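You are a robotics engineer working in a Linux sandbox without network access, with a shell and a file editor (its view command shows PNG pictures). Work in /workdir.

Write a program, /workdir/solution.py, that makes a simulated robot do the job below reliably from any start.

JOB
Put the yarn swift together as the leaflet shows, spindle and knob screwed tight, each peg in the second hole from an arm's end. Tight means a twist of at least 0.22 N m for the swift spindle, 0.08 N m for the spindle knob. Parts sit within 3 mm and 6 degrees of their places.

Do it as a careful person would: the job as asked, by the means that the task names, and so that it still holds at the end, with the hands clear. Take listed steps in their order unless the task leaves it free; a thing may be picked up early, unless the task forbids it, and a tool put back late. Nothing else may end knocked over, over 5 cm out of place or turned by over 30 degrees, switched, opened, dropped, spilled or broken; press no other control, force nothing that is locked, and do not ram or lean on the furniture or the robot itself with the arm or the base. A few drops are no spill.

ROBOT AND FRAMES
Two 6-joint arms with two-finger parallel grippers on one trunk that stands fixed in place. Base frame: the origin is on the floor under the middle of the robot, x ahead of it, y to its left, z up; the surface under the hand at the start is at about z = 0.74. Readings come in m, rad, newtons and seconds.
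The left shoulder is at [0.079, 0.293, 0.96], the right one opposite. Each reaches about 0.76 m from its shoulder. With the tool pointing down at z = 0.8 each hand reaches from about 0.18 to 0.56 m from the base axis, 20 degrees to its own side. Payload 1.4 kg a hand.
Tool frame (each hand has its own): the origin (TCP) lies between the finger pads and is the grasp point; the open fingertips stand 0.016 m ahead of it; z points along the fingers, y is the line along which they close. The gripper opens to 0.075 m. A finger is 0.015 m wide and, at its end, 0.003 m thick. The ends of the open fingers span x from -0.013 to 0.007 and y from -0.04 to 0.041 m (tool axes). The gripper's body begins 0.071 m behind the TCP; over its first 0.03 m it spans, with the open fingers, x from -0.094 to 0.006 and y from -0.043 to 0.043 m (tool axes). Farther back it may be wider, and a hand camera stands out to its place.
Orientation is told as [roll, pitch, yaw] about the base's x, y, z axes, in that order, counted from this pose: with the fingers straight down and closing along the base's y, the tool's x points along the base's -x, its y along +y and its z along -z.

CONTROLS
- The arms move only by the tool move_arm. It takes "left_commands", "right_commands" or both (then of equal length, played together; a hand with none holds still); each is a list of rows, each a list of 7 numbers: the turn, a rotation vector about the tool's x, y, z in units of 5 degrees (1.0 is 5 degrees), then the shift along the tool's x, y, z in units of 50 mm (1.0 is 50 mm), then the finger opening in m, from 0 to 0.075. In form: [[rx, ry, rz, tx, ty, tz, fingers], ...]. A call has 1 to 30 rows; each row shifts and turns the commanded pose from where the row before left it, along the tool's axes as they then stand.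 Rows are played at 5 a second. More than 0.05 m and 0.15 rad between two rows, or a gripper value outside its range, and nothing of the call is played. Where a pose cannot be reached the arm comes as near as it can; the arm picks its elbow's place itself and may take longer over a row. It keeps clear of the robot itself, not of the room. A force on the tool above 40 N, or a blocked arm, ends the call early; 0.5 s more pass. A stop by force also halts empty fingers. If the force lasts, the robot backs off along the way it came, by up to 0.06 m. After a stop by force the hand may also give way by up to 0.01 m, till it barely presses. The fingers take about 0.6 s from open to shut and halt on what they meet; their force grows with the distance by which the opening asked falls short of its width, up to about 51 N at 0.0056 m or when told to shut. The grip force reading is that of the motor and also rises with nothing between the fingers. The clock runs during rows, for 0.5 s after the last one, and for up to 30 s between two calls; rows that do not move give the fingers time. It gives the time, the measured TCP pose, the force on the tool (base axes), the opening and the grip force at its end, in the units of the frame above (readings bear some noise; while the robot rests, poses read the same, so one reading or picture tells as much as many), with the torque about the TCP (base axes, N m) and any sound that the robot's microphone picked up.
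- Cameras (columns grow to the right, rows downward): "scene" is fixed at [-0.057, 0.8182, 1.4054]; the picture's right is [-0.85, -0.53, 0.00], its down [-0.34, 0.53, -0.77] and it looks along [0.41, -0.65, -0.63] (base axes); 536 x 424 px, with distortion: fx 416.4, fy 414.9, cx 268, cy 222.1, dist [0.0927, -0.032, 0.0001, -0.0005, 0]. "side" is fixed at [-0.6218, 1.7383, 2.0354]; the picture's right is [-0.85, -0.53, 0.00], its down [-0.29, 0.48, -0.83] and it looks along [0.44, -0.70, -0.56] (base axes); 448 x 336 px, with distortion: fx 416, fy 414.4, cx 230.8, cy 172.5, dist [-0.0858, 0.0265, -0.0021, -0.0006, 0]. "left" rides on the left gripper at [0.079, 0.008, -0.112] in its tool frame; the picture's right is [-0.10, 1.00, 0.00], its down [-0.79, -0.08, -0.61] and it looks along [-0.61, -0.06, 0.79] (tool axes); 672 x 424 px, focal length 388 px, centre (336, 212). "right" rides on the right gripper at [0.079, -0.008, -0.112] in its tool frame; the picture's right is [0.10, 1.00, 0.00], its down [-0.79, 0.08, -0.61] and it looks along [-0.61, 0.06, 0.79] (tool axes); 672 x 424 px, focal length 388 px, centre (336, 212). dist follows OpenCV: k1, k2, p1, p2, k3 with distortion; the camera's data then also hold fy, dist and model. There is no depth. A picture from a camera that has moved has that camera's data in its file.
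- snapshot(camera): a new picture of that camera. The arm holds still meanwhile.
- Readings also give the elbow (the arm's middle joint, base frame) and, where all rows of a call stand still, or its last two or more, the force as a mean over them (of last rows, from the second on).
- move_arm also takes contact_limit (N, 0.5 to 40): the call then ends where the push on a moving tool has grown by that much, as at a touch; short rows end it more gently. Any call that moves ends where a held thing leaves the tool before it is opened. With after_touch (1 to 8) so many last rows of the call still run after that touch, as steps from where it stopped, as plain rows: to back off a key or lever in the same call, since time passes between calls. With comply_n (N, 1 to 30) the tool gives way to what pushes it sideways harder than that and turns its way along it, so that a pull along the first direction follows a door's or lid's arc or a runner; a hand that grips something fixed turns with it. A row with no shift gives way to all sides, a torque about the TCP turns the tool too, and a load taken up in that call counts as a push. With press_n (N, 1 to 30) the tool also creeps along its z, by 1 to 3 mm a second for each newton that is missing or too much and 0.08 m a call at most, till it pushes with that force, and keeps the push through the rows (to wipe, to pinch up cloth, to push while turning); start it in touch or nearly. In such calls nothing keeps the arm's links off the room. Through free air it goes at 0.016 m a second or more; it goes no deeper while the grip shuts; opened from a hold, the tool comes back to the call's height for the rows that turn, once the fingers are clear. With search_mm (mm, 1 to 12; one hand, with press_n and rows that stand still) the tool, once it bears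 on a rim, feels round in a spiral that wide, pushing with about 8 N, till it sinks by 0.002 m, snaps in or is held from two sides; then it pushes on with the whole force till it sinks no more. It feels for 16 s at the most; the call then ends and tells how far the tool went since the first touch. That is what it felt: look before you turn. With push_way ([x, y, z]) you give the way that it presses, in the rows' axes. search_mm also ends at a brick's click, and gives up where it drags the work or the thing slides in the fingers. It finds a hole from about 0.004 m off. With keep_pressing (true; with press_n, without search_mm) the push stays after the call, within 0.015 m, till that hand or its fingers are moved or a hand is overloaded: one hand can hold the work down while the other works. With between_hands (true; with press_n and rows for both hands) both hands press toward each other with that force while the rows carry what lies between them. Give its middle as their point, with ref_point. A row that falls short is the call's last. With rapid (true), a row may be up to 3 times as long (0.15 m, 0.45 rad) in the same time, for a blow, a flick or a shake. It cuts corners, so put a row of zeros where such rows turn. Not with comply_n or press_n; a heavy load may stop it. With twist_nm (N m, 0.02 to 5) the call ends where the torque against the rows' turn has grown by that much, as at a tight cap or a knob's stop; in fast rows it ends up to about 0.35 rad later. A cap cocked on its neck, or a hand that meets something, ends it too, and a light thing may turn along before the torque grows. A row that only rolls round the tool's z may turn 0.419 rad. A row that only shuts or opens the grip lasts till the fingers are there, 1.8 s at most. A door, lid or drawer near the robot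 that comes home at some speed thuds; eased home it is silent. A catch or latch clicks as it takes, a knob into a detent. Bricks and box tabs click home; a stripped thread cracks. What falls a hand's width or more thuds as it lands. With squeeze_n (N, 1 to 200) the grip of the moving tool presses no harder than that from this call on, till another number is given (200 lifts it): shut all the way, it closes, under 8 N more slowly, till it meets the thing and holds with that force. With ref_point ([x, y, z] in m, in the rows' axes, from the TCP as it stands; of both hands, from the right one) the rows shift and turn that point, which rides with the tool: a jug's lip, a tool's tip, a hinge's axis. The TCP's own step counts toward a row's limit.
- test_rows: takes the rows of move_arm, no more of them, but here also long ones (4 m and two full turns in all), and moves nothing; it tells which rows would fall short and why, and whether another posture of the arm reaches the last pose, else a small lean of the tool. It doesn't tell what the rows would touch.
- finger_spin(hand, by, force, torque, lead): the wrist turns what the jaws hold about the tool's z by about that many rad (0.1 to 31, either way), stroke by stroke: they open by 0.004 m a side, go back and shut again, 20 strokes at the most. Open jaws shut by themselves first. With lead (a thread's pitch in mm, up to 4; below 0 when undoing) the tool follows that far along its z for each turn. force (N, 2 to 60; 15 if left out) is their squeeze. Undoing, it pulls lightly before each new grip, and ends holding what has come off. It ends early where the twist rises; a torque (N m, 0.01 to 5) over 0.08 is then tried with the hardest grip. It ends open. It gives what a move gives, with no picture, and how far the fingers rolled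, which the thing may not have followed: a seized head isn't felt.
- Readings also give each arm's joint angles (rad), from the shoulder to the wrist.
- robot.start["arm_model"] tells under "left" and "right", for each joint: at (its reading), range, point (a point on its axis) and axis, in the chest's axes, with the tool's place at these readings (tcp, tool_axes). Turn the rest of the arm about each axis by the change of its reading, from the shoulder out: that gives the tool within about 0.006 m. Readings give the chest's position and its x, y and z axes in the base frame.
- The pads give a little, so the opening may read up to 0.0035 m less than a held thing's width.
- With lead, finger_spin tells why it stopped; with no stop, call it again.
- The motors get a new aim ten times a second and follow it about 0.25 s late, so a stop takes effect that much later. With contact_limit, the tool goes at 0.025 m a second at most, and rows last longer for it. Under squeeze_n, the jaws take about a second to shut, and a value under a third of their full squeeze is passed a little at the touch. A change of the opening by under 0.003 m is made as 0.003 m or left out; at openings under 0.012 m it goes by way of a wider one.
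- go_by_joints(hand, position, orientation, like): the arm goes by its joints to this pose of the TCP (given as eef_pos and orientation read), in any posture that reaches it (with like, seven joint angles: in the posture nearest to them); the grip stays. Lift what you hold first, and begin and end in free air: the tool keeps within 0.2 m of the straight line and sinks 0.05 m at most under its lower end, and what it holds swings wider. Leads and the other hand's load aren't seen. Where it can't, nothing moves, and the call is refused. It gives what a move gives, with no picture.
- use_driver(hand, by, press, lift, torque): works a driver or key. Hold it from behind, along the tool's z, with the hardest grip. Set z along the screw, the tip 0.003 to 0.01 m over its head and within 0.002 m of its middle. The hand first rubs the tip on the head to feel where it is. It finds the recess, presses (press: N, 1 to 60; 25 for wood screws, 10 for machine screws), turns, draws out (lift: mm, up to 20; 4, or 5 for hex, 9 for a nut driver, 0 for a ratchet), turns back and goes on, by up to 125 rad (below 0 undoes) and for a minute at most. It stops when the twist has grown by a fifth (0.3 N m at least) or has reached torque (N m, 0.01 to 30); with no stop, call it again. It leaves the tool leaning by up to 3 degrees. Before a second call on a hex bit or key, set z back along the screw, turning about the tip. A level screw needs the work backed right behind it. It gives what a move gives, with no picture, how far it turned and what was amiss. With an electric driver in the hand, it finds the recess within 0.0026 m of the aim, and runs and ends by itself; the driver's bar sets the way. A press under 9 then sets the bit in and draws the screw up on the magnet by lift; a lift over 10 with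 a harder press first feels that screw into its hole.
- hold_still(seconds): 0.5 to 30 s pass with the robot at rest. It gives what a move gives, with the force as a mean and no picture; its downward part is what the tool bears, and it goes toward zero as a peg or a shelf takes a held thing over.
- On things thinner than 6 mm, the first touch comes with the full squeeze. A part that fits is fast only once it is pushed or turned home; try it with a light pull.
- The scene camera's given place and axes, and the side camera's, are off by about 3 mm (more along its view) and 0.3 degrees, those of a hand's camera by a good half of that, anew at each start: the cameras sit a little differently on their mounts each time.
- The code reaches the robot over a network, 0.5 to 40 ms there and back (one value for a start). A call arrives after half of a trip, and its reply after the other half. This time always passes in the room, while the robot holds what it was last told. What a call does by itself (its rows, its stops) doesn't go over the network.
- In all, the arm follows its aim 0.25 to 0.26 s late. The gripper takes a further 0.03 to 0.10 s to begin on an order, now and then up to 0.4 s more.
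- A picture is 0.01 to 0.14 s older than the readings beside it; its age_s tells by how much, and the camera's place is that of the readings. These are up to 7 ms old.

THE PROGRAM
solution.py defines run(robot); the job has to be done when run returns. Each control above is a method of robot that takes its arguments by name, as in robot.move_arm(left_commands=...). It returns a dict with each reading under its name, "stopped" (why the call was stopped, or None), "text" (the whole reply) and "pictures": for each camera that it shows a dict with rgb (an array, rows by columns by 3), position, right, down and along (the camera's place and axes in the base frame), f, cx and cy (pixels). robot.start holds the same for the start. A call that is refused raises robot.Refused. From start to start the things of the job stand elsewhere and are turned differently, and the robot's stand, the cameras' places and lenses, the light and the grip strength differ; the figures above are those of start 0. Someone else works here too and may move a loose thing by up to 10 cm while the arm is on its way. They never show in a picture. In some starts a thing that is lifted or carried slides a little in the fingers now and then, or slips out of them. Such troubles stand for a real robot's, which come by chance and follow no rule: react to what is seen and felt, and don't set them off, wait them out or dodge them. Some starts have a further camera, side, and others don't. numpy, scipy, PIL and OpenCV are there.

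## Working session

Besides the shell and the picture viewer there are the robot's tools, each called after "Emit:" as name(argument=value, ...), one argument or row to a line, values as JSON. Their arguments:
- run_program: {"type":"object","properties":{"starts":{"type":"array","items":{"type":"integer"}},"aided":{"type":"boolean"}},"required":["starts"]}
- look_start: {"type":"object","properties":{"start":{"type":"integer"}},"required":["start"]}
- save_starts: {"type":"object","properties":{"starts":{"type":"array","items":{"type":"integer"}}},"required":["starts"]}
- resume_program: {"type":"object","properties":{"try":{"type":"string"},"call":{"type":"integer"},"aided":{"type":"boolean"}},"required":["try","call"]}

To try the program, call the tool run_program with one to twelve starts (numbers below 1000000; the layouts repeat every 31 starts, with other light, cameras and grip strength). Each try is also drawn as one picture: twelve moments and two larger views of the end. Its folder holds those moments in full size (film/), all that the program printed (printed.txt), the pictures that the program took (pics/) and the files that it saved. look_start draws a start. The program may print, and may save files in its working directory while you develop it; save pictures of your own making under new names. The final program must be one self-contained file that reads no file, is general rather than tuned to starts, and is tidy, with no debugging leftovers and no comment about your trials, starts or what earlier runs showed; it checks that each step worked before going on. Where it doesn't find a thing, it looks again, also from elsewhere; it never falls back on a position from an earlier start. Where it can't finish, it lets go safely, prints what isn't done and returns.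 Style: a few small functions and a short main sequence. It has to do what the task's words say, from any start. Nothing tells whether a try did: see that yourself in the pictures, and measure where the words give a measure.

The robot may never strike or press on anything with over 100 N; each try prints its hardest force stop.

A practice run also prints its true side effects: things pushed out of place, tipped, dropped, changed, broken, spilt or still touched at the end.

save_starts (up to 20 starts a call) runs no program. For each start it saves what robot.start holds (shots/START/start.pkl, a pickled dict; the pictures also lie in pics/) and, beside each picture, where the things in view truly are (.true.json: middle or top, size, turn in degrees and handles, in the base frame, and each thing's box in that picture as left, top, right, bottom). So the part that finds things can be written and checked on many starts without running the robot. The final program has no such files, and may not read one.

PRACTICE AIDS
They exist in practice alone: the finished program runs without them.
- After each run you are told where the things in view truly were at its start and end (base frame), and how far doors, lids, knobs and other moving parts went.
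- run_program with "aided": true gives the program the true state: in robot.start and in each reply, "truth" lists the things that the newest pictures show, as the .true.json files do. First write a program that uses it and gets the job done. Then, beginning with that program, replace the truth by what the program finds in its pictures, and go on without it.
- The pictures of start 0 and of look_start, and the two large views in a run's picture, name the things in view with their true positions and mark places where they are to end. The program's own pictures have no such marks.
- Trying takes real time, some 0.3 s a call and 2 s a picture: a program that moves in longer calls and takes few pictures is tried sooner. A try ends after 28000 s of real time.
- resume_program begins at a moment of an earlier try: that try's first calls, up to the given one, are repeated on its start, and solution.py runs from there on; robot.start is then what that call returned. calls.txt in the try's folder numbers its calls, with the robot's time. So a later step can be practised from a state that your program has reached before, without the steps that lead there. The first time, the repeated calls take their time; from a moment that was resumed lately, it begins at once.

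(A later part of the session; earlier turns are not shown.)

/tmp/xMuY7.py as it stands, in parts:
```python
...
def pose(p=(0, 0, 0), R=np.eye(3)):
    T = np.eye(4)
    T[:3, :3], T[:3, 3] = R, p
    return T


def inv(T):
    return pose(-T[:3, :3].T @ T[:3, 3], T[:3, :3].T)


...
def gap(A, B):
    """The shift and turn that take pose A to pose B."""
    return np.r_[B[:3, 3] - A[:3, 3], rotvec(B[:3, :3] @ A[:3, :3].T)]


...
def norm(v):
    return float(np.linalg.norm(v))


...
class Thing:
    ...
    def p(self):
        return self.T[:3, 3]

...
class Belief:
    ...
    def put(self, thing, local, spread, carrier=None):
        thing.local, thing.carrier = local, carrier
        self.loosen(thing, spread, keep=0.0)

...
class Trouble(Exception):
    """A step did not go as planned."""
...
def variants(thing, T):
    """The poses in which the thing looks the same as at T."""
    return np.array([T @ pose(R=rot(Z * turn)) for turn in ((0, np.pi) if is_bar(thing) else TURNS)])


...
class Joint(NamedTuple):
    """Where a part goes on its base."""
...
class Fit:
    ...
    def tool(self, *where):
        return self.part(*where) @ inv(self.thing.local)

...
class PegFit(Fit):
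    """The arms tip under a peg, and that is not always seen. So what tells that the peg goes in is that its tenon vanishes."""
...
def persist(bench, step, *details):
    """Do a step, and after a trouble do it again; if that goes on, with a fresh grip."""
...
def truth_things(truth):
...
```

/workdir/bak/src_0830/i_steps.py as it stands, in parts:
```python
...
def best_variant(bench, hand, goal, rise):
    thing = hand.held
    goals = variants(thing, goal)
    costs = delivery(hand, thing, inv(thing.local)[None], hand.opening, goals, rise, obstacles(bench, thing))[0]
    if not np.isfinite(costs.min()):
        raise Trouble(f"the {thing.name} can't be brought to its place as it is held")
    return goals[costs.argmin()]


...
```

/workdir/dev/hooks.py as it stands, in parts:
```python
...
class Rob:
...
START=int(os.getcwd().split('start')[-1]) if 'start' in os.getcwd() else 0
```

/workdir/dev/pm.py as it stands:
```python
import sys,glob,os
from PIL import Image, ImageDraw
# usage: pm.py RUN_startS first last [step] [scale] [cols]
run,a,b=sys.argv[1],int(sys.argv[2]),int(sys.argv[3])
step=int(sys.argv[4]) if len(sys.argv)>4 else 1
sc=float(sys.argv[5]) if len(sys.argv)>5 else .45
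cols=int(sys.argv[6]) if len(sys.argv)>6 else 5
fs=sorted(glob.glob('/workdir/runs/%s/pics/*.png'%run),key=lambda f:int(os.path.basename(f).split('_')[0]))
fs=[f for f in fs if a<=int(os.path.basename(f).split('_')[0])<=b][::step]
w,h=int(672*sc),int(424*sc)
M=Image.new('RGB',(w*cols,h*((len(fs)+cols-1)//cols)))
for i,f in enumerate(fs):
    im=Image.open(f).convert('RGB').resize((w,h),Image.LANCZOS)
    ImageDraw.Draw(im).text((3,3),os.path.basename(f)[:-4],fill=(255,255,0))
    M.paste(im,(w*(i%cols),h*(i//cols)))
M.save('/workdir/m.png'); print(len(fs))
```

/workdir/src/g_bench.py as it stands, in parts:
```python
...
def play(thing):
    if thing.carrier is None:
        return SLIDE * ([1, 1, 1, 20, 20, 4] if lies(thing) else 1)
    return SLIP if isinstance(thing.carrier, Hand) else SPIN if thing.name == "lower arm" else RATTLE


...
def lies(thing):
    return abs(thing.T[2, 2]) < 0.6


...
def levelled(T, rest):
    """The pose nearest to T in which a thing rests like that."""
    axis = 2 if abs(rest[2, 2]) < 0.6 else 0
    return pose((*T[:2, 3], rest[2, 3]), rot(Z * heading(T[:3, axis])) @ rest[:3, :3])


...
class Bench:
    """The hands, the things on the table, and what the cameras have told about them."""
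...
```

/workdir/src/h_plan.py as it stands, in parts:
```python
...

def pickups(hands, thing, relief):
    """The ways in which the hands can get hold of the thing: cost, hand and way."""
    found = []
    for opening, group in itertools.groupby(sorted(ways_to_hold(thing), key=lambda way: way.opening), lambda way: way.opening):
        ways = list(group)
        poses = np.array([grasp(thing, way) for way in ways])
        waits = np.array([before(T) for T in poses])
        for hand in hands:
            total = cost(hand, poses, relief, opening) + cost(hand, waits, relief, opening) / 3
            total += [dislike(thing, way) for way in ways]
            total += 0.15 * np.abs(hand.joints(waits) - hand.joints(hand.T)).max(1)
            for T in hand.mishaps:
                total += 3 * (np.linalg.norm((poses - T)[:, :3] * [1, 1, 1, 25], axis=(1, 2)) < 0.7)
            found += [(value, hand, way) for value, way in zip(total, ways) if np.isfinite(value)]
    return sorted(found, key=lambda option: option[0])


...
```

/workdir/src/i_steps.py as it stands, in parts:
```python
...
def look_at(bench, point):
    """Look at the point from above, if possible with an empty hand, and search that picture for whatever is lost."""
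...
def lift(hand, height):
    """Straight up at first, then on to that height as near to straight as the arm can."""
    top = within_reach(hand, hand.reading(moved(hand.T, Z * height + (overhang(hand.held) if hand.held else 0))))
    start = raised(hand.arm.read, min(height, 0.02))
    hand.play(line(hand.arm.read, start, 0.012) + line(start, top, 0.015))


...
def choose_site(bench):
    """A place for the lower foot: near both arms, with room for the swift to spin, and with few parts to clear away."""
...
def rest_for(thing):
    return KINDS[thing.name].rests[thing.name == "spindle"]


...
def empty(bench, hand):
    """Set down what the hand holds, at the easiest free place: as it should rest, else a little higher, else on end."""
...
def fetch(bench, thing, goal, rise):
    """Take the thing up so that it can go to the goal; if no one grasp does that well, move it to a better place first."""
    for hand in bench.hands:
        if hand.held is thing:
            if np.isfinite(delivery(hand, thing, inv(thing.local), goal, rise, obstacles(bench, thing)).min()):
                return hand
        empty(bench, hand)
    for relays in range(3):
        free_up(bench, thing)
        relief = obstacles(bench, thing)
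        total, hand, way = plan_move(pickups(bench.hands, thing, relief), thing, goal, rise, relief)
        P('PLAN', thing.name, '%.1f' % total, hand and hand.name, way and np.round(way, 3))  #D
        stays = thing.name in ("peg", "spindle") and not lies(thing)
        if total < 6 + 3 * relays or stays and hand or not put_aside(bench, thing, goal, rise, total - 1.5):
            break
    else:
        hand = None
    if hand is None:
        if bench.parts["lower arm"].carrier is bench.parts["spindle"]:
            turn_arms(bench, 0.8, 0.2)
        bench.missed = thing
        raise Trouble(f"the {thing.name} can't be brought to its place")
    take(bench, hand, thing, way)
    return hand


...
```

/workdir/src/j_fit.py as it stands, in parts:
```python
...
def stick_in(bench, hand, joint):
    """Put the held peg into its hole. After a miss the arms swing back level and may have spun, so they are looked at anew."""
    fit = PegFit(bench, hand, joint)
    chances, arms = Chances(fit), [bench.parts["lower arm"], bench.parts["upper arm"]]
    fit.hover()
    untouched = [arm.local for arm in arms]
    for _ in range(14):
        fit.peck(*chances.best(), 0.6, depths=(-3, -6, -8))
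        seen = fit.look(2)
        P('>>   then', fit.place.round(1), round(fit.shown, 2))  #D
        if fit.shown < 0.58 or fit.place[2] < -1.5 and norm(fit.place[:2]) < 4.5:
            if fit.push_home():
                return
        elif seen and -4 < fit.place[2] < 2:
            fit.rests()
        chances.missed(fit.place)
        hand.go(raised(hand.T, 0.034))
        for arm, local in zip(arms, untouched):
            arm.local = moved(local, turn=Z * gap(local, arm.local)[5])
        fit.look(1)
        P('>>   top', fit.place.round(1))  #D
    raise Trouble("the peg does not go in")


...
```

```bash
cd /workdir; cat dev/replay.py | head -60; cat dev/res.sh; cat dev/build.sh; cat dev/final.sh; cat dev/hooks.py | head -80; awk 'NR>=790' runs/056_start1218/calls.txt | tr '\n' ';' | cut -c1-2600
```

```text
def replay(run,start,verbose=True,upto=99):
    S=pickle.load(open('/workdir/shots/%d/start.pkl'%start,'rb'))
#!/bin/bash
# usage: dev/res.sh "RUN_startS:cp:first:last ..." [extra.py]: dev build that goes on from that checkpoint with steps first..last-1; prints the call numbers
cd /workdir; cat > /tmp/res_extra.py <<X
def run(robot):
    r,cp,a,b=[r.split(':') for r in "$1".split() if 'start%d:'%START in r][0]
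    B=restore(robot,'/workdir/runs/%s/cp_%s.pkl'%(r,cp))
    for h in B.hands:
        if not hasattr(h,'width'): h.width=GRIPS[h.held.name].width if h.held else 0
    if 'trouble' in cp: recover(B)
    for k,step in list(enumerate(steps(B)))[int(a):int(b)]:
        try: persist(B,*step[1:])
        except Trouble: print('FAILED',step[0]); return
        checkpoint(B,'step%d'%(k+1))
X
dev/build.sh /tmp/res_extra.py $2; for r in $1; do IFS=: read a b c <<< "$r"; echo $a $(grep "checkpoint $b " runs/$a/log.txt); done
#!/bin/bash
# usage: dev/build.sh files... : dev build of solution.py
cd /workdir; cat src/[a-y]_*.py dev/dv.py dev/hooks.py "$@" > solution.py; python3 -m py_compile solution.py
#!/bin/bash
# the self-contained build of solution.py
cd /workdir; cat src/[a-y]_*.py | grep -v '#D$' | cat -s | python3 -c "
import sys,re
s=sys.stdin.read()
s=re.sub(r'\n+(?=(def |class |@functools|# -----))',lambda m:'\n\n\n',s)
s=re.sub(r'(@functools.cache)\n+',r'\1\n',s)
sys.stdout.write(s)" > solution.py; python3 -m py_compile solution.py; wc solution.py
# development hooks: logging, checkpoints
LOG=open('log.txt','w')
exec(open('/workdir/dev/lay.py').read())
def P(*a): print(*a,file=LOG); LOG.flush()
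TMAX=1300 if 'fake' not in os.getcwd() else 1e9
class Rob:
    _is_robot=True
    def __init__(s,r,n=0): s.r=r; s.start=r.start; s.n=n; s.Refused=r.Refused; s.truth=r.start.get('truth'); s.npic=0; s.t=r.start.get('time_s',0)
    def __getattr__(s,name):
        f=getattr(s.r,name)
        def g(**kw):
            try: o=f(**kw)
            except s.Refused as e:
                P('   REFUSED',name,e); raise
            if name!='test_rows': s.n+=1
            s.truth=o.get('truth',s.truth); s.t=o.get('time_s',s.t)
            if s.t>TMAX: raise RuntimeError('dev abort')
            if name=='snapshot': s.last_pic=o['pictures'][kw['camera']]; s.npic+=1; return o
            side=kw.get('hand') or ('left' if 'left_commands' in kw or 'right_commands' not in kw else 'right')
            opt={k:(round(v,3) if isinstance(v,float) else v) for k,v in kw.items() if 'commands' not in k and k!='hand'}
            extra=[l for l in o['text'].split('\n') if not l.startswith(('time_s','left_e','right_e','left_o','right_o','left_c','right_c','left_f','right_f','left_g','right_g','left_j','right_j','chest','left joints','right joints','truth'))]
            if side+'_eef_pos' in o:
                P('   #%d %.1fs'%(s.n,s.t),side[0],name if name!='move_arm' else '%dr'%len(kw[side+'_commands']),opt or '',o[side+'_eef_pos'],'F',o[side+'_contact_force'],'M',o[side+'_ft_torque'],'g %.4f %.0f'%(o[side+'_opening'],o[side+'_gripper_force']),' | '.join(extra)[:400])
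            else: P('   ',name,o['text'][:400])
            return o
        return g
LOOKS=[]
_sight=Bench.sight
def sight(self,view,thing,others):
    T0=inv(view.camera.T)@thing.T; r=_sight(self,view,thing,others)
    d=gap(view.camera.T@T0,thing.T)
    self.note=getattr(self,'note',[])+['%s%s'%(thing.name.replace('lower ','L').replace('upper ','U'),('(%.0f,%.0f,%.0f|%.1f)'%(*d[:3]*1000,np.degrees(norm(d[3:]))) if norm(d[:3])>.001 or norm(d[3:])>.01 else '') if r else {False:'!',None:'.'}[r])]
    return r
Bench.sight=sight
_look=Bench.look
def look(self,hand,*a,**k):
    self.note=[]; self.view=None; state=dumps(self); r=_look(self,hand,*a,**k)
    P(' look %d'%len(LOOKS),hand.name,' '.join(self.note))
    pic=self.robot.last_pic; cam=getattr(hand,'camera',hand)
    LOOKS.append(dict(state=state,n=self.robot.n,pic=dict(pic,rgb=None,png=cv2.imencode('.png',np.asarray(pic['rgb'],np.uint8))[1]),cam=cam.T,things=[(t.name,t.T) for t in self.things],hands=[(h.T,h.opening) for h in self.hands],truth=self.robot.truth,side=hand.name))
    with open('looks.pkl','ab') as f: pickle.dump(LOOKS[-1],f); LOOKS[-1]=None
    return r
Bench.look=look
_find=Bench.find
def find(self,view,thing):
    _find(self,view,thing)
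    if thing not in self.lost: P('   found',thing.name,thing.p.round(3).tolist(),'lying' if lies(thing) else '')
Bench.find=find
def checkpoint(B,name,**extra):
    P('== checkpoint',name,'call',B.robot.n,'t %.0f'%B.robot.t)
    open('cp_%s.pkl'%name,'wb').write(dumps((B,B.robot.n,extra)))
def restore(robot,path):
    r=Rob(robot); B,r.n,extra=loads(open(path,'rb').read(),r); return B
def versus(B,*names):
    for u in truth_things(B.robot.truth or []):
        c=[t for t in B.things if t.name==u.name or 'arm' in t.name and 'arm' in u.name]
        if c and (not names or u.name in names):
            t=min(c,key=lambda t:norm(t.p-u.p)); P('    truth',u.name,u.p.round(3).tolist(),'y%.0f est y%.0f'%(np.degrees(heading(u.T[:3,0])),np.degrees(heading(t.T[:3,0]))),'est-true',((t.p-u.p)*1000).round(1))
def NOTE(B,tag,t,T,mouth=0):
    d=gap(T@pose(Z*mouth),t.T@pose(Z*mouth)); tr=[u for u in truth_things(B.robot.truth or []) if u.name==t.name or 'arm' in t.name and 'arm' in u.name]
    u=min(tr,key=lambda u:norm(u.p-t.p)) if tr else None
    P('>>',t.name,tag,'off',(d[:3]*1000).round(1),'tilt',np.degrees(swing(T[:3,2],t.T[:3,2]))[:2].round(1),'yaw %.1f'%wrap(np.degrees(d[5]),180) if t.shape.radius>.12 else '', 'true %s y%.0f est-true %s'%(u.p.round(3).tolist(),np.degrees(heading(u.T[:3,0])),((t.p-u.p)*1000).round(1)) if u else '')
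START=int(os.getcwd().split('start')[-1]) if 'start' in os.getcwd() else 0
790 1074.5 s snapshot;791 1082.7 s move_arm;792 1086.3 s move_arm;793 1086.3 s snapshot;794 1091.9 s move_arm;795 1095.7 s move_arm;796 1095.7 s snapshot;797 1097.0 s move_arm;798 1097.7 s move_arm;799 1098.6 s move_arm;800 1098.6 s snapshot;801 1099.7 s move_arm;802 1100.4 s move_arm;803 1101.6 s move_arm;804 1104.0 s move_arm;805 1104.7 s move_arm;806 1106.0 s move_arm;807 1106.0 s snapshot;808 1107.5 s move_arm;809 1108.8 s move_arm;810 1112.6 s move_arm;811 1117.0 s move_arm;812 1117.0 s snapshot;813 1123.6 s move_arm;814 1127.8 s move_arm;815 1127.8 s snapshot;816 1128.9 s move_arm;817 1129.6 s move_arm;818 1130.5 s move_arm;819 1130.5 s snapshot;820 1131.7 s move_arm;821 1132.4 s move_arm;822 1133.1 s move_arm;823 1135.4 s move_arm;824 1136.2 s move_arm;825 1136.9 s move_arm;826 1138.2 s move_arm;827 1138.2 s snapshot;828 1140.5 s move_arm;829 1141.8 s move_arm;830 1145.6 s move_arm;831 1150.1 s move_arm;832 1150.1 s snapshot;833 1155.7 s move_arm;834 1162.5 s move_arm;835 1162.5 s snapshot;836 1163.7 s move_arm;837 1164.7 s move_arm;838 1164.7 s snapshot;839 1166.0 s move_arm;840 1167.3 s move_arm;841 1169.4 s move_arm;842 1170.1 s move_arm;843 1171.4 s move_arm;844 1172.7 s move_arm;845 1172.7 s snapshot;846 1173.9 s move_arm;847 1175.2 s move_arm;848 1179.1 s move_arm;849 1183.6 s move_arm;850 1183.6 s snapshot;851 1189.2 s move_arm;852 1193.1 s move_arm;853 1193.1 s snapshot;854 1194.2 s move_arm;855 1195.1 s move_arm;856 1195.2 s snapshot;857 1196.5 s move_arm;858 1197.2 s move_arm;859 1198.4 s move_arm;860 1200.6 s move_arm;861 1201.3 s move_arm;862 1202.0 s move_arm;863 1203.2 s move_arm;864 1204.6 s move_arm;865 1204.6 s snapshot;866 1205.7 s move_arm;867 1207.0 s move_arm;868 1210.7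 s move_arm;869 1215.2 s move_arm;870 1215.2 s snapshot;871 1220.9 s move_arm;872 1224.4 s move_arm;873 1224.5 s snapshot;874 1225.7 s move_arm;875 1226.6 s move_arm;876 1226.6 s snapshot;877 1228.1 s move_arm;878 1229.4 s move_arm;879 1231.6 s move_arm;880 1232.3 s move_arm;881 1233.6 s move_arm;882 1234.9 s move_arm;883 1234.9 s snapshot;884 1239.0 s move_arm;
```

```bash
cd /workdir; python3 dev/pm.py 056_start1218 794 845 1 0.4 5; sed -n 1443,1492p solution.py; sed -n 1529,1556p solution.py; sed -n 1660,1694p solution.py
```

```text
18
def look_at(bench, point):
    """Look at the point from above, if possible with an empty hand, and search that picture for whatever is lost."""
    best = (np.inf, None, None)
    for hand in bench.hands:
        sight = apply(hand.camera.local, 0.33 * unit([0, -0.22, 1]))
        turns = [tool_at(yaw, pitch) for yaw in TURNS for pitch in (-0.15, 0, 0.2)]
        poses = np.array([pose(point - R @ sight, R) for R in turns])
        relief = obstacles(bench, hand.held)
        total = cost(hand, poses, relief, OPEN) + 0.3 * np.abs(hand.joints(poses) - hand.joints(hand.T)).max(1)
        if hand.held:
            total += 5 + relief.crowding(poses @ hand.held.local, hand.held.shape.skin)
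        if total.min() < best[0]:
            best = (total.min(), hand, poses[total.argmin()])
    _, hand, T = best
    if hand is None:
        return {}
    if not hand.held:
        hand.grip = OPEN
    travel(bench, hand, T)
    seen = bench.look(hand)
    bench.search()
    return seen


def scan(bench, picture):
    """Search a picture of the scene camera for the large things that are lost."""
    view = View(picture, bench.scene)
    for thing in list(bench.lost):
        if thing.shape.radius > 0.1:
            bench.find(view, thing)


def locate(bench, thing):
    """If the thing is lost, look for it: where it was last, in the scene with the hands aside, then all over the table."""
    thing = thing.chain[-1]
    last = np.r_[thing.p[:2], TABLE]
    if thing in bench.lost and thing.p[2]:
        look_at(bench, last)
    if thing in bench.lost and is_bar(thing):
        for hand in bench.hands:
            park(bench, hand)
        scan(bench, bench.robot.snapshot(camera="scene")["pictures"]["scene"])
    points = sorted(LOOKOUTS, key=lambda point: norm(point - last))
    for point in points + [point + RANDOM.uniform([-0.05, 0.03, 0], [0.07, 0.15, 0]) for point in points]:
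        if thing in bench.lost:
            look_at(bench, point)
    if thing in bench.lost:
        raise Trouble(f"the {thing.name} is nowhere to be seen")


def vouched(seen, thing):
    """Whether anything was seen of the thing and of all that stands with it."""
    return any(seen[other] for other in seen if other.chain[-1] is thing.chain[-1])


def must_see(bench, hand, thing):
    """Look, and make sure that the thing is where it should be."""
    seen = bench.look(hand)
    if seen.get(thing) is False and (thing.name == "peg" or not vouched(seen, thing)):
        bench.missed = thing if thing.name == "peg" else thing.chain[-1]
        raise Trouble(f"the {thing.name} is not where it was")
    return seen


def verify(bench, thing):
    """Have a good look at a thing that was missed. What is gone from there is lost, till it is found again."""
    seen = look_at(bench, thing.p) or {thing: False}
    near = [other for other in seen if seen[other] is False and norm(other.p - thing.p) < 0.1]
    for gone in {other.chain[-1] for other in near if not vouched(seen, other)}:
        bench.forget(gone)
    if thing in near and thing.carrier and vouched(seen, thing):
        bench.forget(thing)
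    bench.search()


# ---------------------------------------------------------------- taking parts and setting them down


    total += 100 * np.maximum(np.linalg.norm(places - shoulder(1)[:2], axis=1) - 0.4, 0)
    total += 25 * np.maximum(np.linalg.norm(places - shoulder(-1)[:2], axis=1) - 0.58, 0)
    total += sum((3 if is_bar(thing) else 2) * in_the_way(thing, np.linalg.inv(sites) @ thing.T) for thing in loose)
    total[0] -= 1.5
    return sites[total.argmin()]


def rest_for(thing):
    return KINDS[thing.name].rests[thing.name == "spindle"]


def rests(bench, thing, relief, count):
    """Some free places on the table where the thing can wait."""
    turned = np.array([pose(R=rot(Z * yaw)) @ rest_for(thing) for yaw in RANDOM.uniform(-np.pi, np.pi, 200)])
    poses = np.tile(turned, (80 if is_bar(thing) else 20, 1, 1))
    poses[:, :2, 3] += RANDOM.uniform([0.24, -0.35], [0.6, 0.6], (len(poses), 2))
    poses = poses[bench.on_table(poses, 1.1 * thing.shape.skin[::7])]
    poses = poses[~in_the_way(thing, inv(bench.site) @ poses)]
    crowding = relief.crowding(poses, thing.shape.skin)
    return poses[np.argsort(crowding, kind="stable")[:min(count, (crowding < 0.5).sum())]]


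def plan_relay(bench, thing, goal, rise):
    """The cheapest move to a free place from which the thing can go to the goal, if one is given: cost, hand, way, place."""
    relief, best = obstacles(bench, thing), (np.inf, None, None, None)
    options = pickups(bench.hands, thing, relief)
    for rest in rests(bench, thing, relief, 60) if options else ():
        total, hand, way = plan_move(options, thing, rest, 0.02, relief)
        if total < best[0]:
            there = Thing(thing.name, thing.shape, rest)
            onward = pickups(bench.hands, there, relief)
            total += plan_move(onward, there, rest if goal is None else goal, rise, relief)[0]
            best = min(best, (total, hand, way, rest), key=lambda plan: plan[0])
    return best
```

View /workdir/m.png

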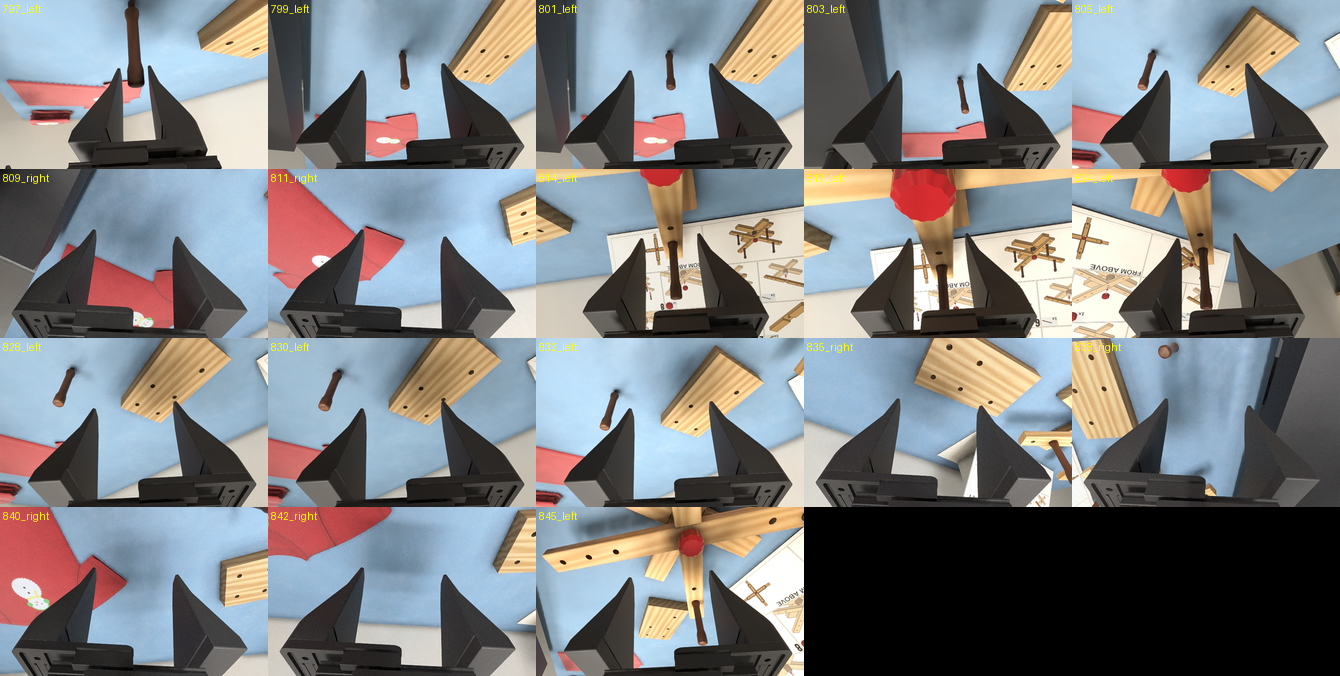

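```bash
cd /workdir; sed -n 1034,1135p solution.py; sed -n 1557,1640p solution.py; sed -n 838,848p solution.py; grep -n "def lies" -A3 solution.py
```

```text
    def regain(self, hand, trials):
        """The held thing may have moved between the pads: try it at these poses there, and keep one that fits far better."""
        thing, start, fits = hand.held, hand.held.local, []
        doubt = LEEWAY + both(hand.T) @ np.diag((2 * SLIP) ** 2) @ both(hand.T).T
        for thing.local in [*trials, start]:
            fits.append(self.view.fit(thing, self.around(thing), doubt))
        best = max([found for found in fits if found and found.count > 40], key=lambda found: found.quality, default=None)
        if best and best.quality > max(fits[-1].quality + 0.35 if fits[-1] else 0, 0.65):
            self.belief.put(thing, inv(hand.T) @ best.T, SLIP, hand)

    def look(self, hand):
        """Take a picture with this hand, and fit all known things to it."""
        self.view = view = hand.picture()
        lower, block, seen = self.parts["lower arm"], self.parts["block"], {}
        if hand.held:
            self.belief.loosen(hand.held, SLIP * 0.3)
        if lower.carrier is self.parts["spindle"]:
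            self.belief.loosen(lower, SPIN * 0.5)
        if not hand.aligned:
            self.align(view)
        shown = {thing: len(view.edges(thing, [hand])[0]) for thing in self.things if thing.name != "leaflet"}
        for again in (False, True):
            for thing in sorted(shown, key=shown.get, reverse=True):
                if shown[thing] and seen.get(thing, False) is False:
                    if again and shown[thing] > 100 and is_bar(thing) and self.parts["spindle"] in thing.chain:
                        self.follow(view, thing)
                    seen[thing] = self.sight(view, thing, self.around(thing))
            if not again and all(peg.carrier is block for peg in self.pegs) and False in map(seen.get, self.pegs):
                self.turn_block(view)
        hand.aligned |= sum(map(bool, seen.values())) > 1
        return seen

    def candidates(self, view, colours, thing):
        """Poses at which the picture has the thing's colour and no known thing accounts for it; each with its rest, if any."""
        kind, fallen = KINDS[thing.name], is_bar(thing) and thing.p[2] and view.camera is not self.scene
        image = colours[..., kind.colour] - colours[..., BLUE]
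        for other in self.things:
            for _, corners in other.shape.hulls if KINDS[other.name].colour == kind.colour else ():
                pixels = view.project(apply(other.T, corners)).clip(-999, 1999).astype(np.int32)
                cv2.fillConvexPoly(image, cv2.convexHull(pixels), 0)
        if thing.name in ("peg", "spindle") and thing.p[2] and not lies(thing):
            yield thing.T, pose(Z * thing.p[2])
        relief = Relief(self.things)
        if fallen:
            yield from ((T, None) for T in leaning(view, image, relief, thing))
        for rest in kind.rests:
            turns = TURNS_TO_TRY.get(thing.name, [0] if rest[2, 2] > 0.6 else np.arange(12) * np.pi / 6)
            for place, turn in itertools.product(patches(view.from_above(image, rest[2, 3]), kind.patch), turns):
                if thing.name != "peg" or relief.bears(place @ rest, thing.shape.skin):
                    yield place @ pose(R=rot(Z * turn)) @ rest, rest
                if fallen and not turn:
                    yield from ((T, None) for T in propped(place @ rest, thing.shape, view.camera.p))
        if fallen:
            rest = on_side(kind.patch[1] / 2) @ pose(R=rot(Z * np.pi / 2))
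            places = patches(view.from_above(image, rest[2, 3]), (0.02, kind.patch[0]))
            for place, slide, turn in itertools.product(places, (0, -0.028, 0.028), (0, np.pi)):
                yield place @ pose(Y * slide, rot(Z * turn)) @ rest, rest

    def find(self, view, thing):
        """Search the whole picture for a lost thing. The pegs tell which way round their block is."""
        colours, last, best = view.colours(), thing.local, (0.7, None)
        self.table |= view.from_above(colours[..., BLUE], TABLE) > 0.9
        riders = [other for other in [*self.parts.values(), *self.pegs] if thing in other.chain[1:]]
        for thing.local, rest in self.candidates(view, colours, thing):
            turns = [0.04, 0.04, 0.15] if lies(thing) and not is_bar(thing) else [0.005, 0.005, 0.04]
            spread = np.diag([0.007, 0.007, 0.001, *turns])
            if rest is None:
                spread = np.diag([0.01, 0.007, 0.005, 0.1, 0.04, 0.04]) @ both(thing.T).T
            level = np.diag([0, 0, 1, 1, 1, 0])
            doubt = level @ self.belief.doubt(Thing("place", local=thing.T), view.camera) @ level + spread.T @ spread
            found = view.fit(thing, self.around(thing) + riders, doubt)
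            if not found or thing.name.endswith(("arm", "foot")) and runs_through(thing, found.T, self.things):
                continue
            sharp = found.count > (60 if rest is None else 20) and eigh(found.information[:2, :2])[0][0] > 0.005 ** -2
            if sharp and found.quality > 0.7:
                score, lowest = found.quality - 0.08 * on_edge(thing), apply(found.T, thing.shape.skin)[:, 2].min()
                if rest is None:
                    score -= 0.08 + 15 * min(abs(lowest - TABLE), 0.006)
                if riders and thing.name == "block":
                    pegs = [apply(found.T @ peg.local, Z * z) for peg in riders for z in (-0.02, 0, 0.02)]
                    score += sample(colours[..., BROWN], view.project(np.array(pegs))).mean()
                elif riders:
                    score += abs(found.T[:3, 0] @ last[:3, 0]) / 2
                best = max(best, (score, found, rest, spread), key=lambda entry: entry[0])
        thing.local = last
        if best[1]:
            _, found, rest, spread = best
            self.belief.put(thing, found.T if rest is None else levelled(found.T, rest), spread * [10, 10, 0.3, 1, 1, 5])
            self.belief.observe(thing, view.camera, found.T, found.information)
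            self.lost.remove(thing)

    def search(self):
        """Search the last picture for whatever is lost."""
        for thing in list(self.lost):
            self.find(self.view, thing)

    def on_table(self, poses, points):
        """For each pose, whether all these points are over what was seen of the table's top."""
        top = cv2.morphologyEx(np.pad(self.table, 30), cv2.MORPH_CLOSE, np.ones((45, 45), np.uint8))[30:-30, 30:-30]
        cells = np.round((spread_out(poses, points)[..., :2] - PLAN[0, 0]) / STEP).astype(int).clip(0, np.array(top.shape) - 1)
        return top[cells[..., 0], cells[..., 1]].all(1)

def reach_for(bench, hand, thing, way):
    """Put the open fingers round the thing."""
    hand.grip = way.opening
    travel(bench, hand, before(grasp(thing, way)))
    must_see(bench, hand, thing)
    hand.settle(raised(grasp(thing, way), 0.028), 0.003)
    hand.trim()
    hand.go(raised(grasp(thing, way), 0.005), stride=0.012)
    must_see(bench, hand, thing)
    hand.settle(grasp(thing, way), 0.001, tries=2)


def close_on(bench, hand, thing, width):
    """Shut the fingers, which centres the thing between them and turns it flat against them."""
    hand.fingers(0)
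    if abs(hand.opening - width) > 0.004:
        bench.shake(thing, 3)
        raise Trouble(f"the fingers have not closed on the {thing.name}")
    local = inv(hand.T) @ thing.T
    if is_bar(thing):
        local = moved(local, turn=swing(local[:3, 1], Y * np.sign(local[1, 1])))
    else:
        local = moved(local, turn=swing(local[:3, 2], unit(local[:3, 2] * [1, 0, 1])))
    ahead = np.r_[unit(np.cross(hand.T[:3, 1], Z)) @ hand.T[:3, :3], 0, 0, 0]
    spread = np.vstack([np.diag([0.0007, 0.0007, 0.0007, 0.008, 0.02, 0.008]), 0.0015 * ahead])
    bench.belief.put(thing, moved(local, -Y * local[1, 3]), spread, hand)
    hand.held, hand.width = thing, hand.opening


def lift(hand, height):
    """Straight up at first, then on to that height as near to straight as the arm can."""
    top = within_reach(hand, hand.reading(moved(hand.T, Z * height + (overhang(hand.held) if hand.held else 0))))
    start = raised(hand.arm.read, min(height, 0.02))
    hand.play(line(hand.arm.read, start, 0.012) + line(start, top, 0.015))


def take(bench, hand, thing, way):
    hand.mishaps.append(grasp(thing, way))
    reach_for(bench, hand, thing, way)
    close_on(bench, hand, thing, way.width)
    lift(hand, 0.035)
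    hand.mishaps.pop()
    bench.look(hand)


def let_go(bench, hand, carrier=None):
    thing, hand.held = hand.held, None
    hand.fingers(hand.opening + 0.014)
    bench.belief.hand_over(thing, carrier)
    bench.belief.loosen(thing, [0.001] * 3 + [0.01] * 3)


def withdraw(bench, hand):
    lift(hand, 0.045)
    return bench.look(hand)


def best_variant(bench, hand, goal, rise):
    thing = hand.held
    costs = delivery(hand, thing, inv(thing.local), goal, rise, obstacles(bench, thing))
    if np.isinf(costs.min()):
        raise Trouble(f"the {thing.name} can't be brought to its place as it is held")
    return variants(thing, goal)[costs.argmin()]


def set_down(bench, hand, goal):
    """Put the held thing on the table."""
    thing = hand.held
    goal = best_variant(bench, hand, goal, 0.02)
    travel(bench, hand, raised(goal, 0.02) @ inv(thing.local))
    bench.look(hand)
    hand.trim()
    hand.go(raised(goal, -0.002) @ inv(thing.local), stride=0.007)
    let_go(bench, hand)
    bench.belief.put(thing, levelled(thing.T, rest_for(thing)), play(thing) * [3, 3, 2, 1.5, 1.5, 3])
    if withdraw(bench, hand).get(thing) is False:
        verify(bench, thing)


# ---------------------------------------------------------------- where to build, and where parts wait

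# Half sizes of the rectangles about the site, along the lower foot and across it, that a waiting part has to keep out of.
FEET = [(0.16, 0.045), (0.055, 0.16)]
KEEP_OUT = {"lower foot": [], "upper foot": FEET[:1], "spindle": FEET, "ring": [(0.175, 0.06), (0.065, 0.175)], "lower arm": FEET,
         "block": Kind(BLOCK, WOOD, (0.19, 0.11), [flat(0.015)]),
         "lower arm": Kind(ANY_ARM, WOOD, (0.4, 0.032), [flat(0.008)]),
         "upper arm": Kind(ANY_ARM, WOOD, (0.4, 0.032), [flat(0.008)]),
         "lower foot": Kind(ANY_FOOT, WOOD, (0.28, 0.044), [flat(0.012)]),
         "upper foot": Kind(ANY_FOOT, WOOD, (0.28, 0.044), [flat(0.012)]),
         "knob": Kind(KNOB, RED, (0.028, 0.028), [flat(0.0115)]),
         "ring": Kind(RING, WHITE, (0.024, 0.024), [flat(0.005)]),
         "spindle": Kind(SPINDLE, BROWN, (0.03, 0.03), [flat(0.055), on_side(0.017, 0.009), on_side(0.0162, 0.009, 0.3)]),
         "peg": Kind(PEG, BROWN, (0.09, 0.012), [on_side(0.0078 + top) for top in (0, 0.03, 0.082)])}
TURNS_TO_TRY = {"peg": (0, np.pi), "block": (0, np.pi), "lower foot": (0, np.pi / 2)}
PEG_HOLES = [pose((x, y, 0.05)) for x in (0.015, 0.07) for y in (-0.028, 0.028)]
868:def lies(thing):
869-    return abs(thing.T[2, 2]) < 0.6
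870-
871-
```

```bash
cd /workdir; sed -n '/^def candidates/,/^class Bench/p' solution.py | head -5; sed -n 848,948p solution.py; cat dev/drop.py; sed -n 80,140p dev/hooks.py
```

```text
PEG_HOLES = [pose((x, y, 0.05)) for x in (0.015, 0.07) for y in (-0.028, 0.028)]

# How things tend to move on their carriers: on the table, in the fingers, on their seats, and the arms on the ring.
SLIDE = np.array([0.001, 0.001, 0.0001, 0.001, 0.001, 0.01])
SLIP = np.array([0.001, 0.0001, 0.001, 0.004, 0.02, 0.002])
RATTLE = np.array([0.0002, 0.0002, 0.0005, 0.004, 0.004, 0.002])
SPIN = np.array([0.0001, 0.0001, 0.0002, 0.006, 0.006, 0.02])
ROCK = np.array([0, 0, 0, 0.02, 0.02, 0])


def play(thing):
    if thing.carrier is None:
        return SLIDE * ([1, 1, 1, 20, 20, 4] if lies(thing) else 1)
    return SLIP if isinstance(thing.carrier, Hand) else SPIN if thing.name == "lower arm" else RATTLE


def is_bar(thing):
    return thing.shape.radius > 0.12


def lies(thing):
    return abs(thing.T[2, 2]) < 0.6


def on_edge(thing):
    return is_bar(thing) and lies(thing)


def patches(plan, size):
    """The likeliest few places and yaws of a patch of that size, in a plan that is 1 on its colour and -1 on the table."""
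    yaws = np.arange(-18, 18) * np.pi / 36 if size[0] != size[1] else [0]
    span = np.arange(-(n := int(max(size) / 2 / STEP) + 9), n + 1) * STEP
    x, y = np.meshgrid(span, span, indexing="ij")
    scores = []
    for c, s in zip(np.cos(yaws), np.sin(yaws)):
        beyond = np.maximum(np.abs(c * x + s * y) - size[0] / 2, np.abs(c * y - s * x) - size[1] / 2)
        inside, around = (cv2.filter2D(plan, -1, part / part.sum(), borderType=cv2.BORDER_CONSTANT)
                          for part in (beyond < 0, np.abs(beyond - 0.018) < 0.007))
        scores.append((inside > 0.35) * (inside - around))
    best, which = np.max(scores, 0), np.argmax(scores, 0)
    for _ in range(3):
        cell = np.unravel_index(best.argmax(), best.shape)
        if best[cell] > 0.6:
            yield pose((*PLAN[cell], 0), rot(Z * yaws[which[cell]]))
        best[np.linalg.norm(PLAN - PLAN[cell], axis=2) < 0.02 + max(size) / 4] = 0


def levelled(T, rest):
    """The pose nearest to T in which a thing rests like that."""
    axis = 2 if abs(rest[2, 2]) < 0.6 else 0
    return pose((*T[:2, 3], rest[2, 3]), rot(Z * heading(T[:3, axis])) @ rest[:3, :3])


def propped(T, shape, eye):
    """Poses in which a bar that looks as if it lay flat at T may lie partly on something else."""
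    ends = apply(T, np.outer((-1, 1), X) * shape.radius)
    for rises, roll in (((5, 5), 0.2), ((5, 5), -0.2), ((0, 28), 0), ((28, 0), 0), ((0, 55), 0), ((55, 0), 0), ((20, 20), 0)):
        a, b = ends + (eye - ends) * np.array(rises)[:, None] / 1000 / (eye - ends)[:, 2:]
        along, across = unit(b - a), unit(np.cross(Z, b - a))
        yield pose((a + b) / 2, rot(along * roll) @ np.column_stack([along, across, np.cross(along, across)]))


def leaning(view, image, relief, bar):
    """The few poses near its last place in which a bar that leans on other things best covers its colour in the image."""
    length, width, top = bar.shape.skin.max(0)
    face = np.array([(x, y, top) for x in np.linspace(-length, length, 16) * 0.97 for y in (-0.5 * width, 0.5 * width)])
    rim = np.vstack([face * [1, 4, 0], face[[0, 1, -2, -1]] * [1.08, 1, 0], face[[0, 1, -2, -1]] * [1.14, 1, 0]])
    places = np.r_[bar.p[:2], 0, 0.15] + RANDOM.uniform(-1, 1, (15000, 4)) * [0.14, 0.14, np.pi / 2, 0.1]
    for size in (1, 0.7, 0.4, 0):
        poses = relief.beds(places, bar.shape)
        inside, around = (sample(image, pixels) * view.shows(pixels)
                          for pixels in (view.project(spread_out(poses, points)) for points in (face, rim)))
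        score, picked = inside.mean(1) - np.maximum(around, -0.3).mean(1), []
        for _ in range(12):
            picked.append(score.argmax())
            score[np.linalg.norm((places - places[picked[-1]]) * [1, 1, 0.3, 0], axis=1) < 0.022] = -9
        places = np.repeat(places[picked], 200, 0) + RANDOM.normal(size=(2400, 4)) * [0.012, 0.012, 0.05, 0.01] * size
    return poses[picked][inside[picked].mean(1) > 0.08]


def runs_through(bar, T, others):
    """Whether a bar at T would run through one of these wooden things."""
    axis = apply(T, np.outer(np.r_[-16:-3, 4:17], X) * bar.shape.radius / 17)
    return any(other.shape.contains(apply(inv(other.T), axis)) for other in others if KINDS[other.name].colour == WOOD)


def holes_on(view, arm, others, found):
    """An arm's holes repeat, so it may be believed to lie some holes off. Move it by those if it then fits far better."""
    along = np.r_[0.006 * arm.T[:3, 0], 0, 0, 0]
    for holes in (1, -1, 5, -5, 2, -2):
        slide = pose(0.04 * holes * X)
        better = view.fit(Thing(arm.name, arm.shape, found.T @ slide), others, 4 * LEEWAY + np.outer(along, along))
        if better and better.quality > found.quality + 0.3 and (abs(holes) == 1 or better.quality > 0.9 and better.count > 35):
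            arm.local = arm.local @ slide
            return better
    return found


class Bench:
    """The hands, the things on the table, and what the cameras have told about them."""

# development only: let an arm fall near the half-built swift, and end after the arms are on
_travel=travel; DROPPED=[]; MISSES=[]
class Enough(Exception): pass
def travel(bench,hand,T):
    name='lower arm' if START%3==0 else 'upper arm'
    sp=bench.parts['spindle']
    if hand.held and hand.held.name==name and not DROPPED and bench.parts['ring'].carrier is sp and norm((T@hand.held.local)[:2,3]-sp.p[:2])<0.05:
        DROPPED.append(1)
        park(bench, bench.hands[hand is bench.hands[0]]); hand.lag=np.zeros(6)
        path=list(route(hand,T,obstacles(bench,hand.held)))
        d=[0.04,0.07,0.10,0.14][START%4]
        far=[norm((hand.arm.true(R)@hand.local@hand.held.local)[:2,3]-sp.p[:2]) for R in path]
        k=next((i for i,f in enumerate(far) if f<d),len(path)-1)
        hand.play(path[:k+1])
        P('>> DROP',name,k,len(path),hand.held.p.round(3),'spindle',sp.p.round(3))
        held=hand.held; hand.held=None; hand.fingers(0.07); hand.fingers(0.07); hand.fingers(0); hand.held=held
        raise Trouble('dev drop')
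    return _travel(bench,hand,T)
_steps=steps
def steps(bench): return _steps(bench)[:7]
_locate=locate
def locate(bench,thing):
    try: return _locate(bench,thing)
    except Trouble:
        if DROPPED: raise Enough()
        raise
_run=run
def run(robot):
    try: _run(robot)
    except Enough: print('dev: not found')
```

```bash
cd /workdir; cat dev/ed.py; grep -n "levelled(thing.T, rest_for(thing))\|on_end\|^def rest_for\|hand.mishaps\|self.mishaps\|the peg does not go in" src/*.py; grep -n "^TURNS" src/*.py
PYTHONPATH=dev python3 - <<'E'
import glob
def rep(old,new):
    fs=[f for f in glob.glob('/workdir/src/*.py') if old in open(f).read()]
    assert len(fs)==1,(old,fs)
    s=open(fs[0]).read(); assert s.count(old)==1
    open(fs[0],'w').write(s.replace(old,new))
rep('''    bench.belief.put(thing, levelled(thing.T, rest_for(thing)), play(thing) * [3, 3, 2, 1.5, 1.5, 3])
''','''    rest = pose(Z * goal[2, 3]) if stands(thing) else rest_for(thing)
    bench.belief.put(thing, levelled(thing.T, rest), play(thing) * [3, 3, 2, 1.5, 1.5, 3])
''')
rep('''def on_edge(thing):
''','''def stands(thing):
    return thing.name in ("peg", "spindle") and not lies(thing)


def on_edge(thing):
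''')
rep('''        if thing.name in ("peg", "spindle") and thing.p[2] and not lies(thing):
''','''        if stands(thing) and thing.p[2]:
''')
rep('''        stays = thing.name in ("peg", "spindle") and not lies(thing)
''','')
rep("or stays and hand or not","or stands(thing) and hand or not")
rep('''            for T in hand.mishaps:
                total += 3 * (np.linalg.norm((poses - T)[:, :3] * [1, 1, 1, 25], axis=(1, 2)) < 0.7)
''','''            total += wariness(hand, poses)
''')
rep('''def pickups(hands, thing, relief):
''','''def wariness(hand, poses):
    """The cost of coming near poses of the tool at which something has gone wrong."""
    return sum(3 * (np.linalg.norm((poses - T)[:, :3] * [1, 1, 1, 25], axis=(1, 2)) < 0.7) for T in hand.mishaps)


def pickups(hands, thing, relief):
''')
rep('''    return variants(thing, goal)[costs.argmin()]
''','''    goals = variants(thing, goal)
    return goals[np.argmin(costs + wariness(hand, goals @ inv(thing.local)))]
''')
rep('''    raise Trouble("the peg does not go in")
''','''    hand.mishaps.append(fit.tool((0, 0, -1000 * joint.entry)))
    raise Trouble("the peg does not go in")
''')
E
cat > dev/onend.py <<'E'
# development only: stand a peg on end, take it up again; then a forced miss and a retry at the block
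def run(robot):
    B=Bench(Rob(robot)); persist(B,survey)
    B.site=choose_site(B)
    peg=B.pegs[START%4]; block=B.parts['block']; home=peg.local
    goal=pose([0.42,0.25+0.05*(START%3),0.857])
    def up(B): return fetch(B,peg,goal,0.03)
    hand=persist(B,up); lift(hand,0.08)
    empty(B,hand)
    print('set down: stands',stands(peg),'lost',peg in B.lost,peg.p.round(3), [(u.p.round(3).tolist()) for u in truth_things(B.robot.truth or []) if u.name=='peg' and norm(u.p-peg.p)<0.06])
    look_at(B,peg.p)
    print('looked: stands',stands(peg),'lost',peg in B.lost,peg.p.round(3))
    hand=persist(B,up); lift(hand,0.08)
    print('taken again',hand.name,hand.opening,peg.p.round(3), [(u.p.round(3).tolist()) for u in truth_things(B.robot.truth or []) if u.name=='peg' and norm(u.p-peg.p)<0.06])
    joint=Joint(block,home,0.014,-0.049,male=True)
    fit=PegFit(B,hand,joint); a=fit.tool((0,0,-1000*joint.entry)); hand.mishaps.append(a)
    b=PegFit(B,hand,joint).tool((0,0,-1000*joint.entry))
    print('retry differs by',np.degrees(norm(gap(a,b)[3:])).round(),'deg')
E
dev/build.sh dev/onend.py; sed -n 140,200p dev/hooks.py; grep -n "Rob(" dev/*.py | head -5
```

```text
def sub(f,a,b,n=1):
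    f=f if '/' in f else [g for g in __import__('glob').glob('/workdir/src/%s_*.py'%f)][0]
    s=open(f).read(); assert s.count(a)>=1,(f,a); open(f,'w').write(s.replace(a,b) if n==0 else s.replace(a,b,n))
def between(f,a,b,new):
    f=f if '/' in f else [g for g in __import__('glob').glob('/workdir/src/%s_*.py'%f)][0]
    s=open(f).read(); i=s.index(a); j=s.index(b,i) if b else len(s); open(f,'w').write(s[:i]+new+s[j:])
src/f_hand.py:66:        self.grip, self.held, self.width, self.aligned, self.mishaps = OPEN, None, 0, False, []
src/h_plan.py:211:            for T in hand.mishaps:
src/i_steps.py:177:    hand.mishaps.append(grasp(thing, way))
src/i_steps.py:181:    hand.mishaps.pop()
src/i_steps.py:214:    bench.belief.put(thing, levelled(thing.T, rest_for(thing)), play(thing) * [3, 3, 2, 1.5, 1.5, 3])
src/i_steps.py:251:def rest_for(thing):
src/i_steps.py:390:    on_end = [pose((*place[:2, 3], TABLE - thing.shape.skin[:, 2].min())) for place in places if not is_bar(thing)]
src/i_steps.py:391:    for goals in (places, [raised(place, 0.008) for place in places], on_end):
src/j_fit.py:270:    raise Trouble("the peg does not go in")
src/g_bench.py:31:TURNS_TO_TRY = {"peg": (0, np.pi), "block": (0, np.pi), "lower foot": (0, np.pi / 2)}
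src/h_plan.py:111:TURNS = np.arange(24) * np.pi / 12
dev/hooks.py:53:    r=Rob(robot); B,r.n,extra=loads(open(path,'rb').read(),r); return B
dev/onend.py:3:    B=Bench(Rob(robot)); persist(B,survey)
```

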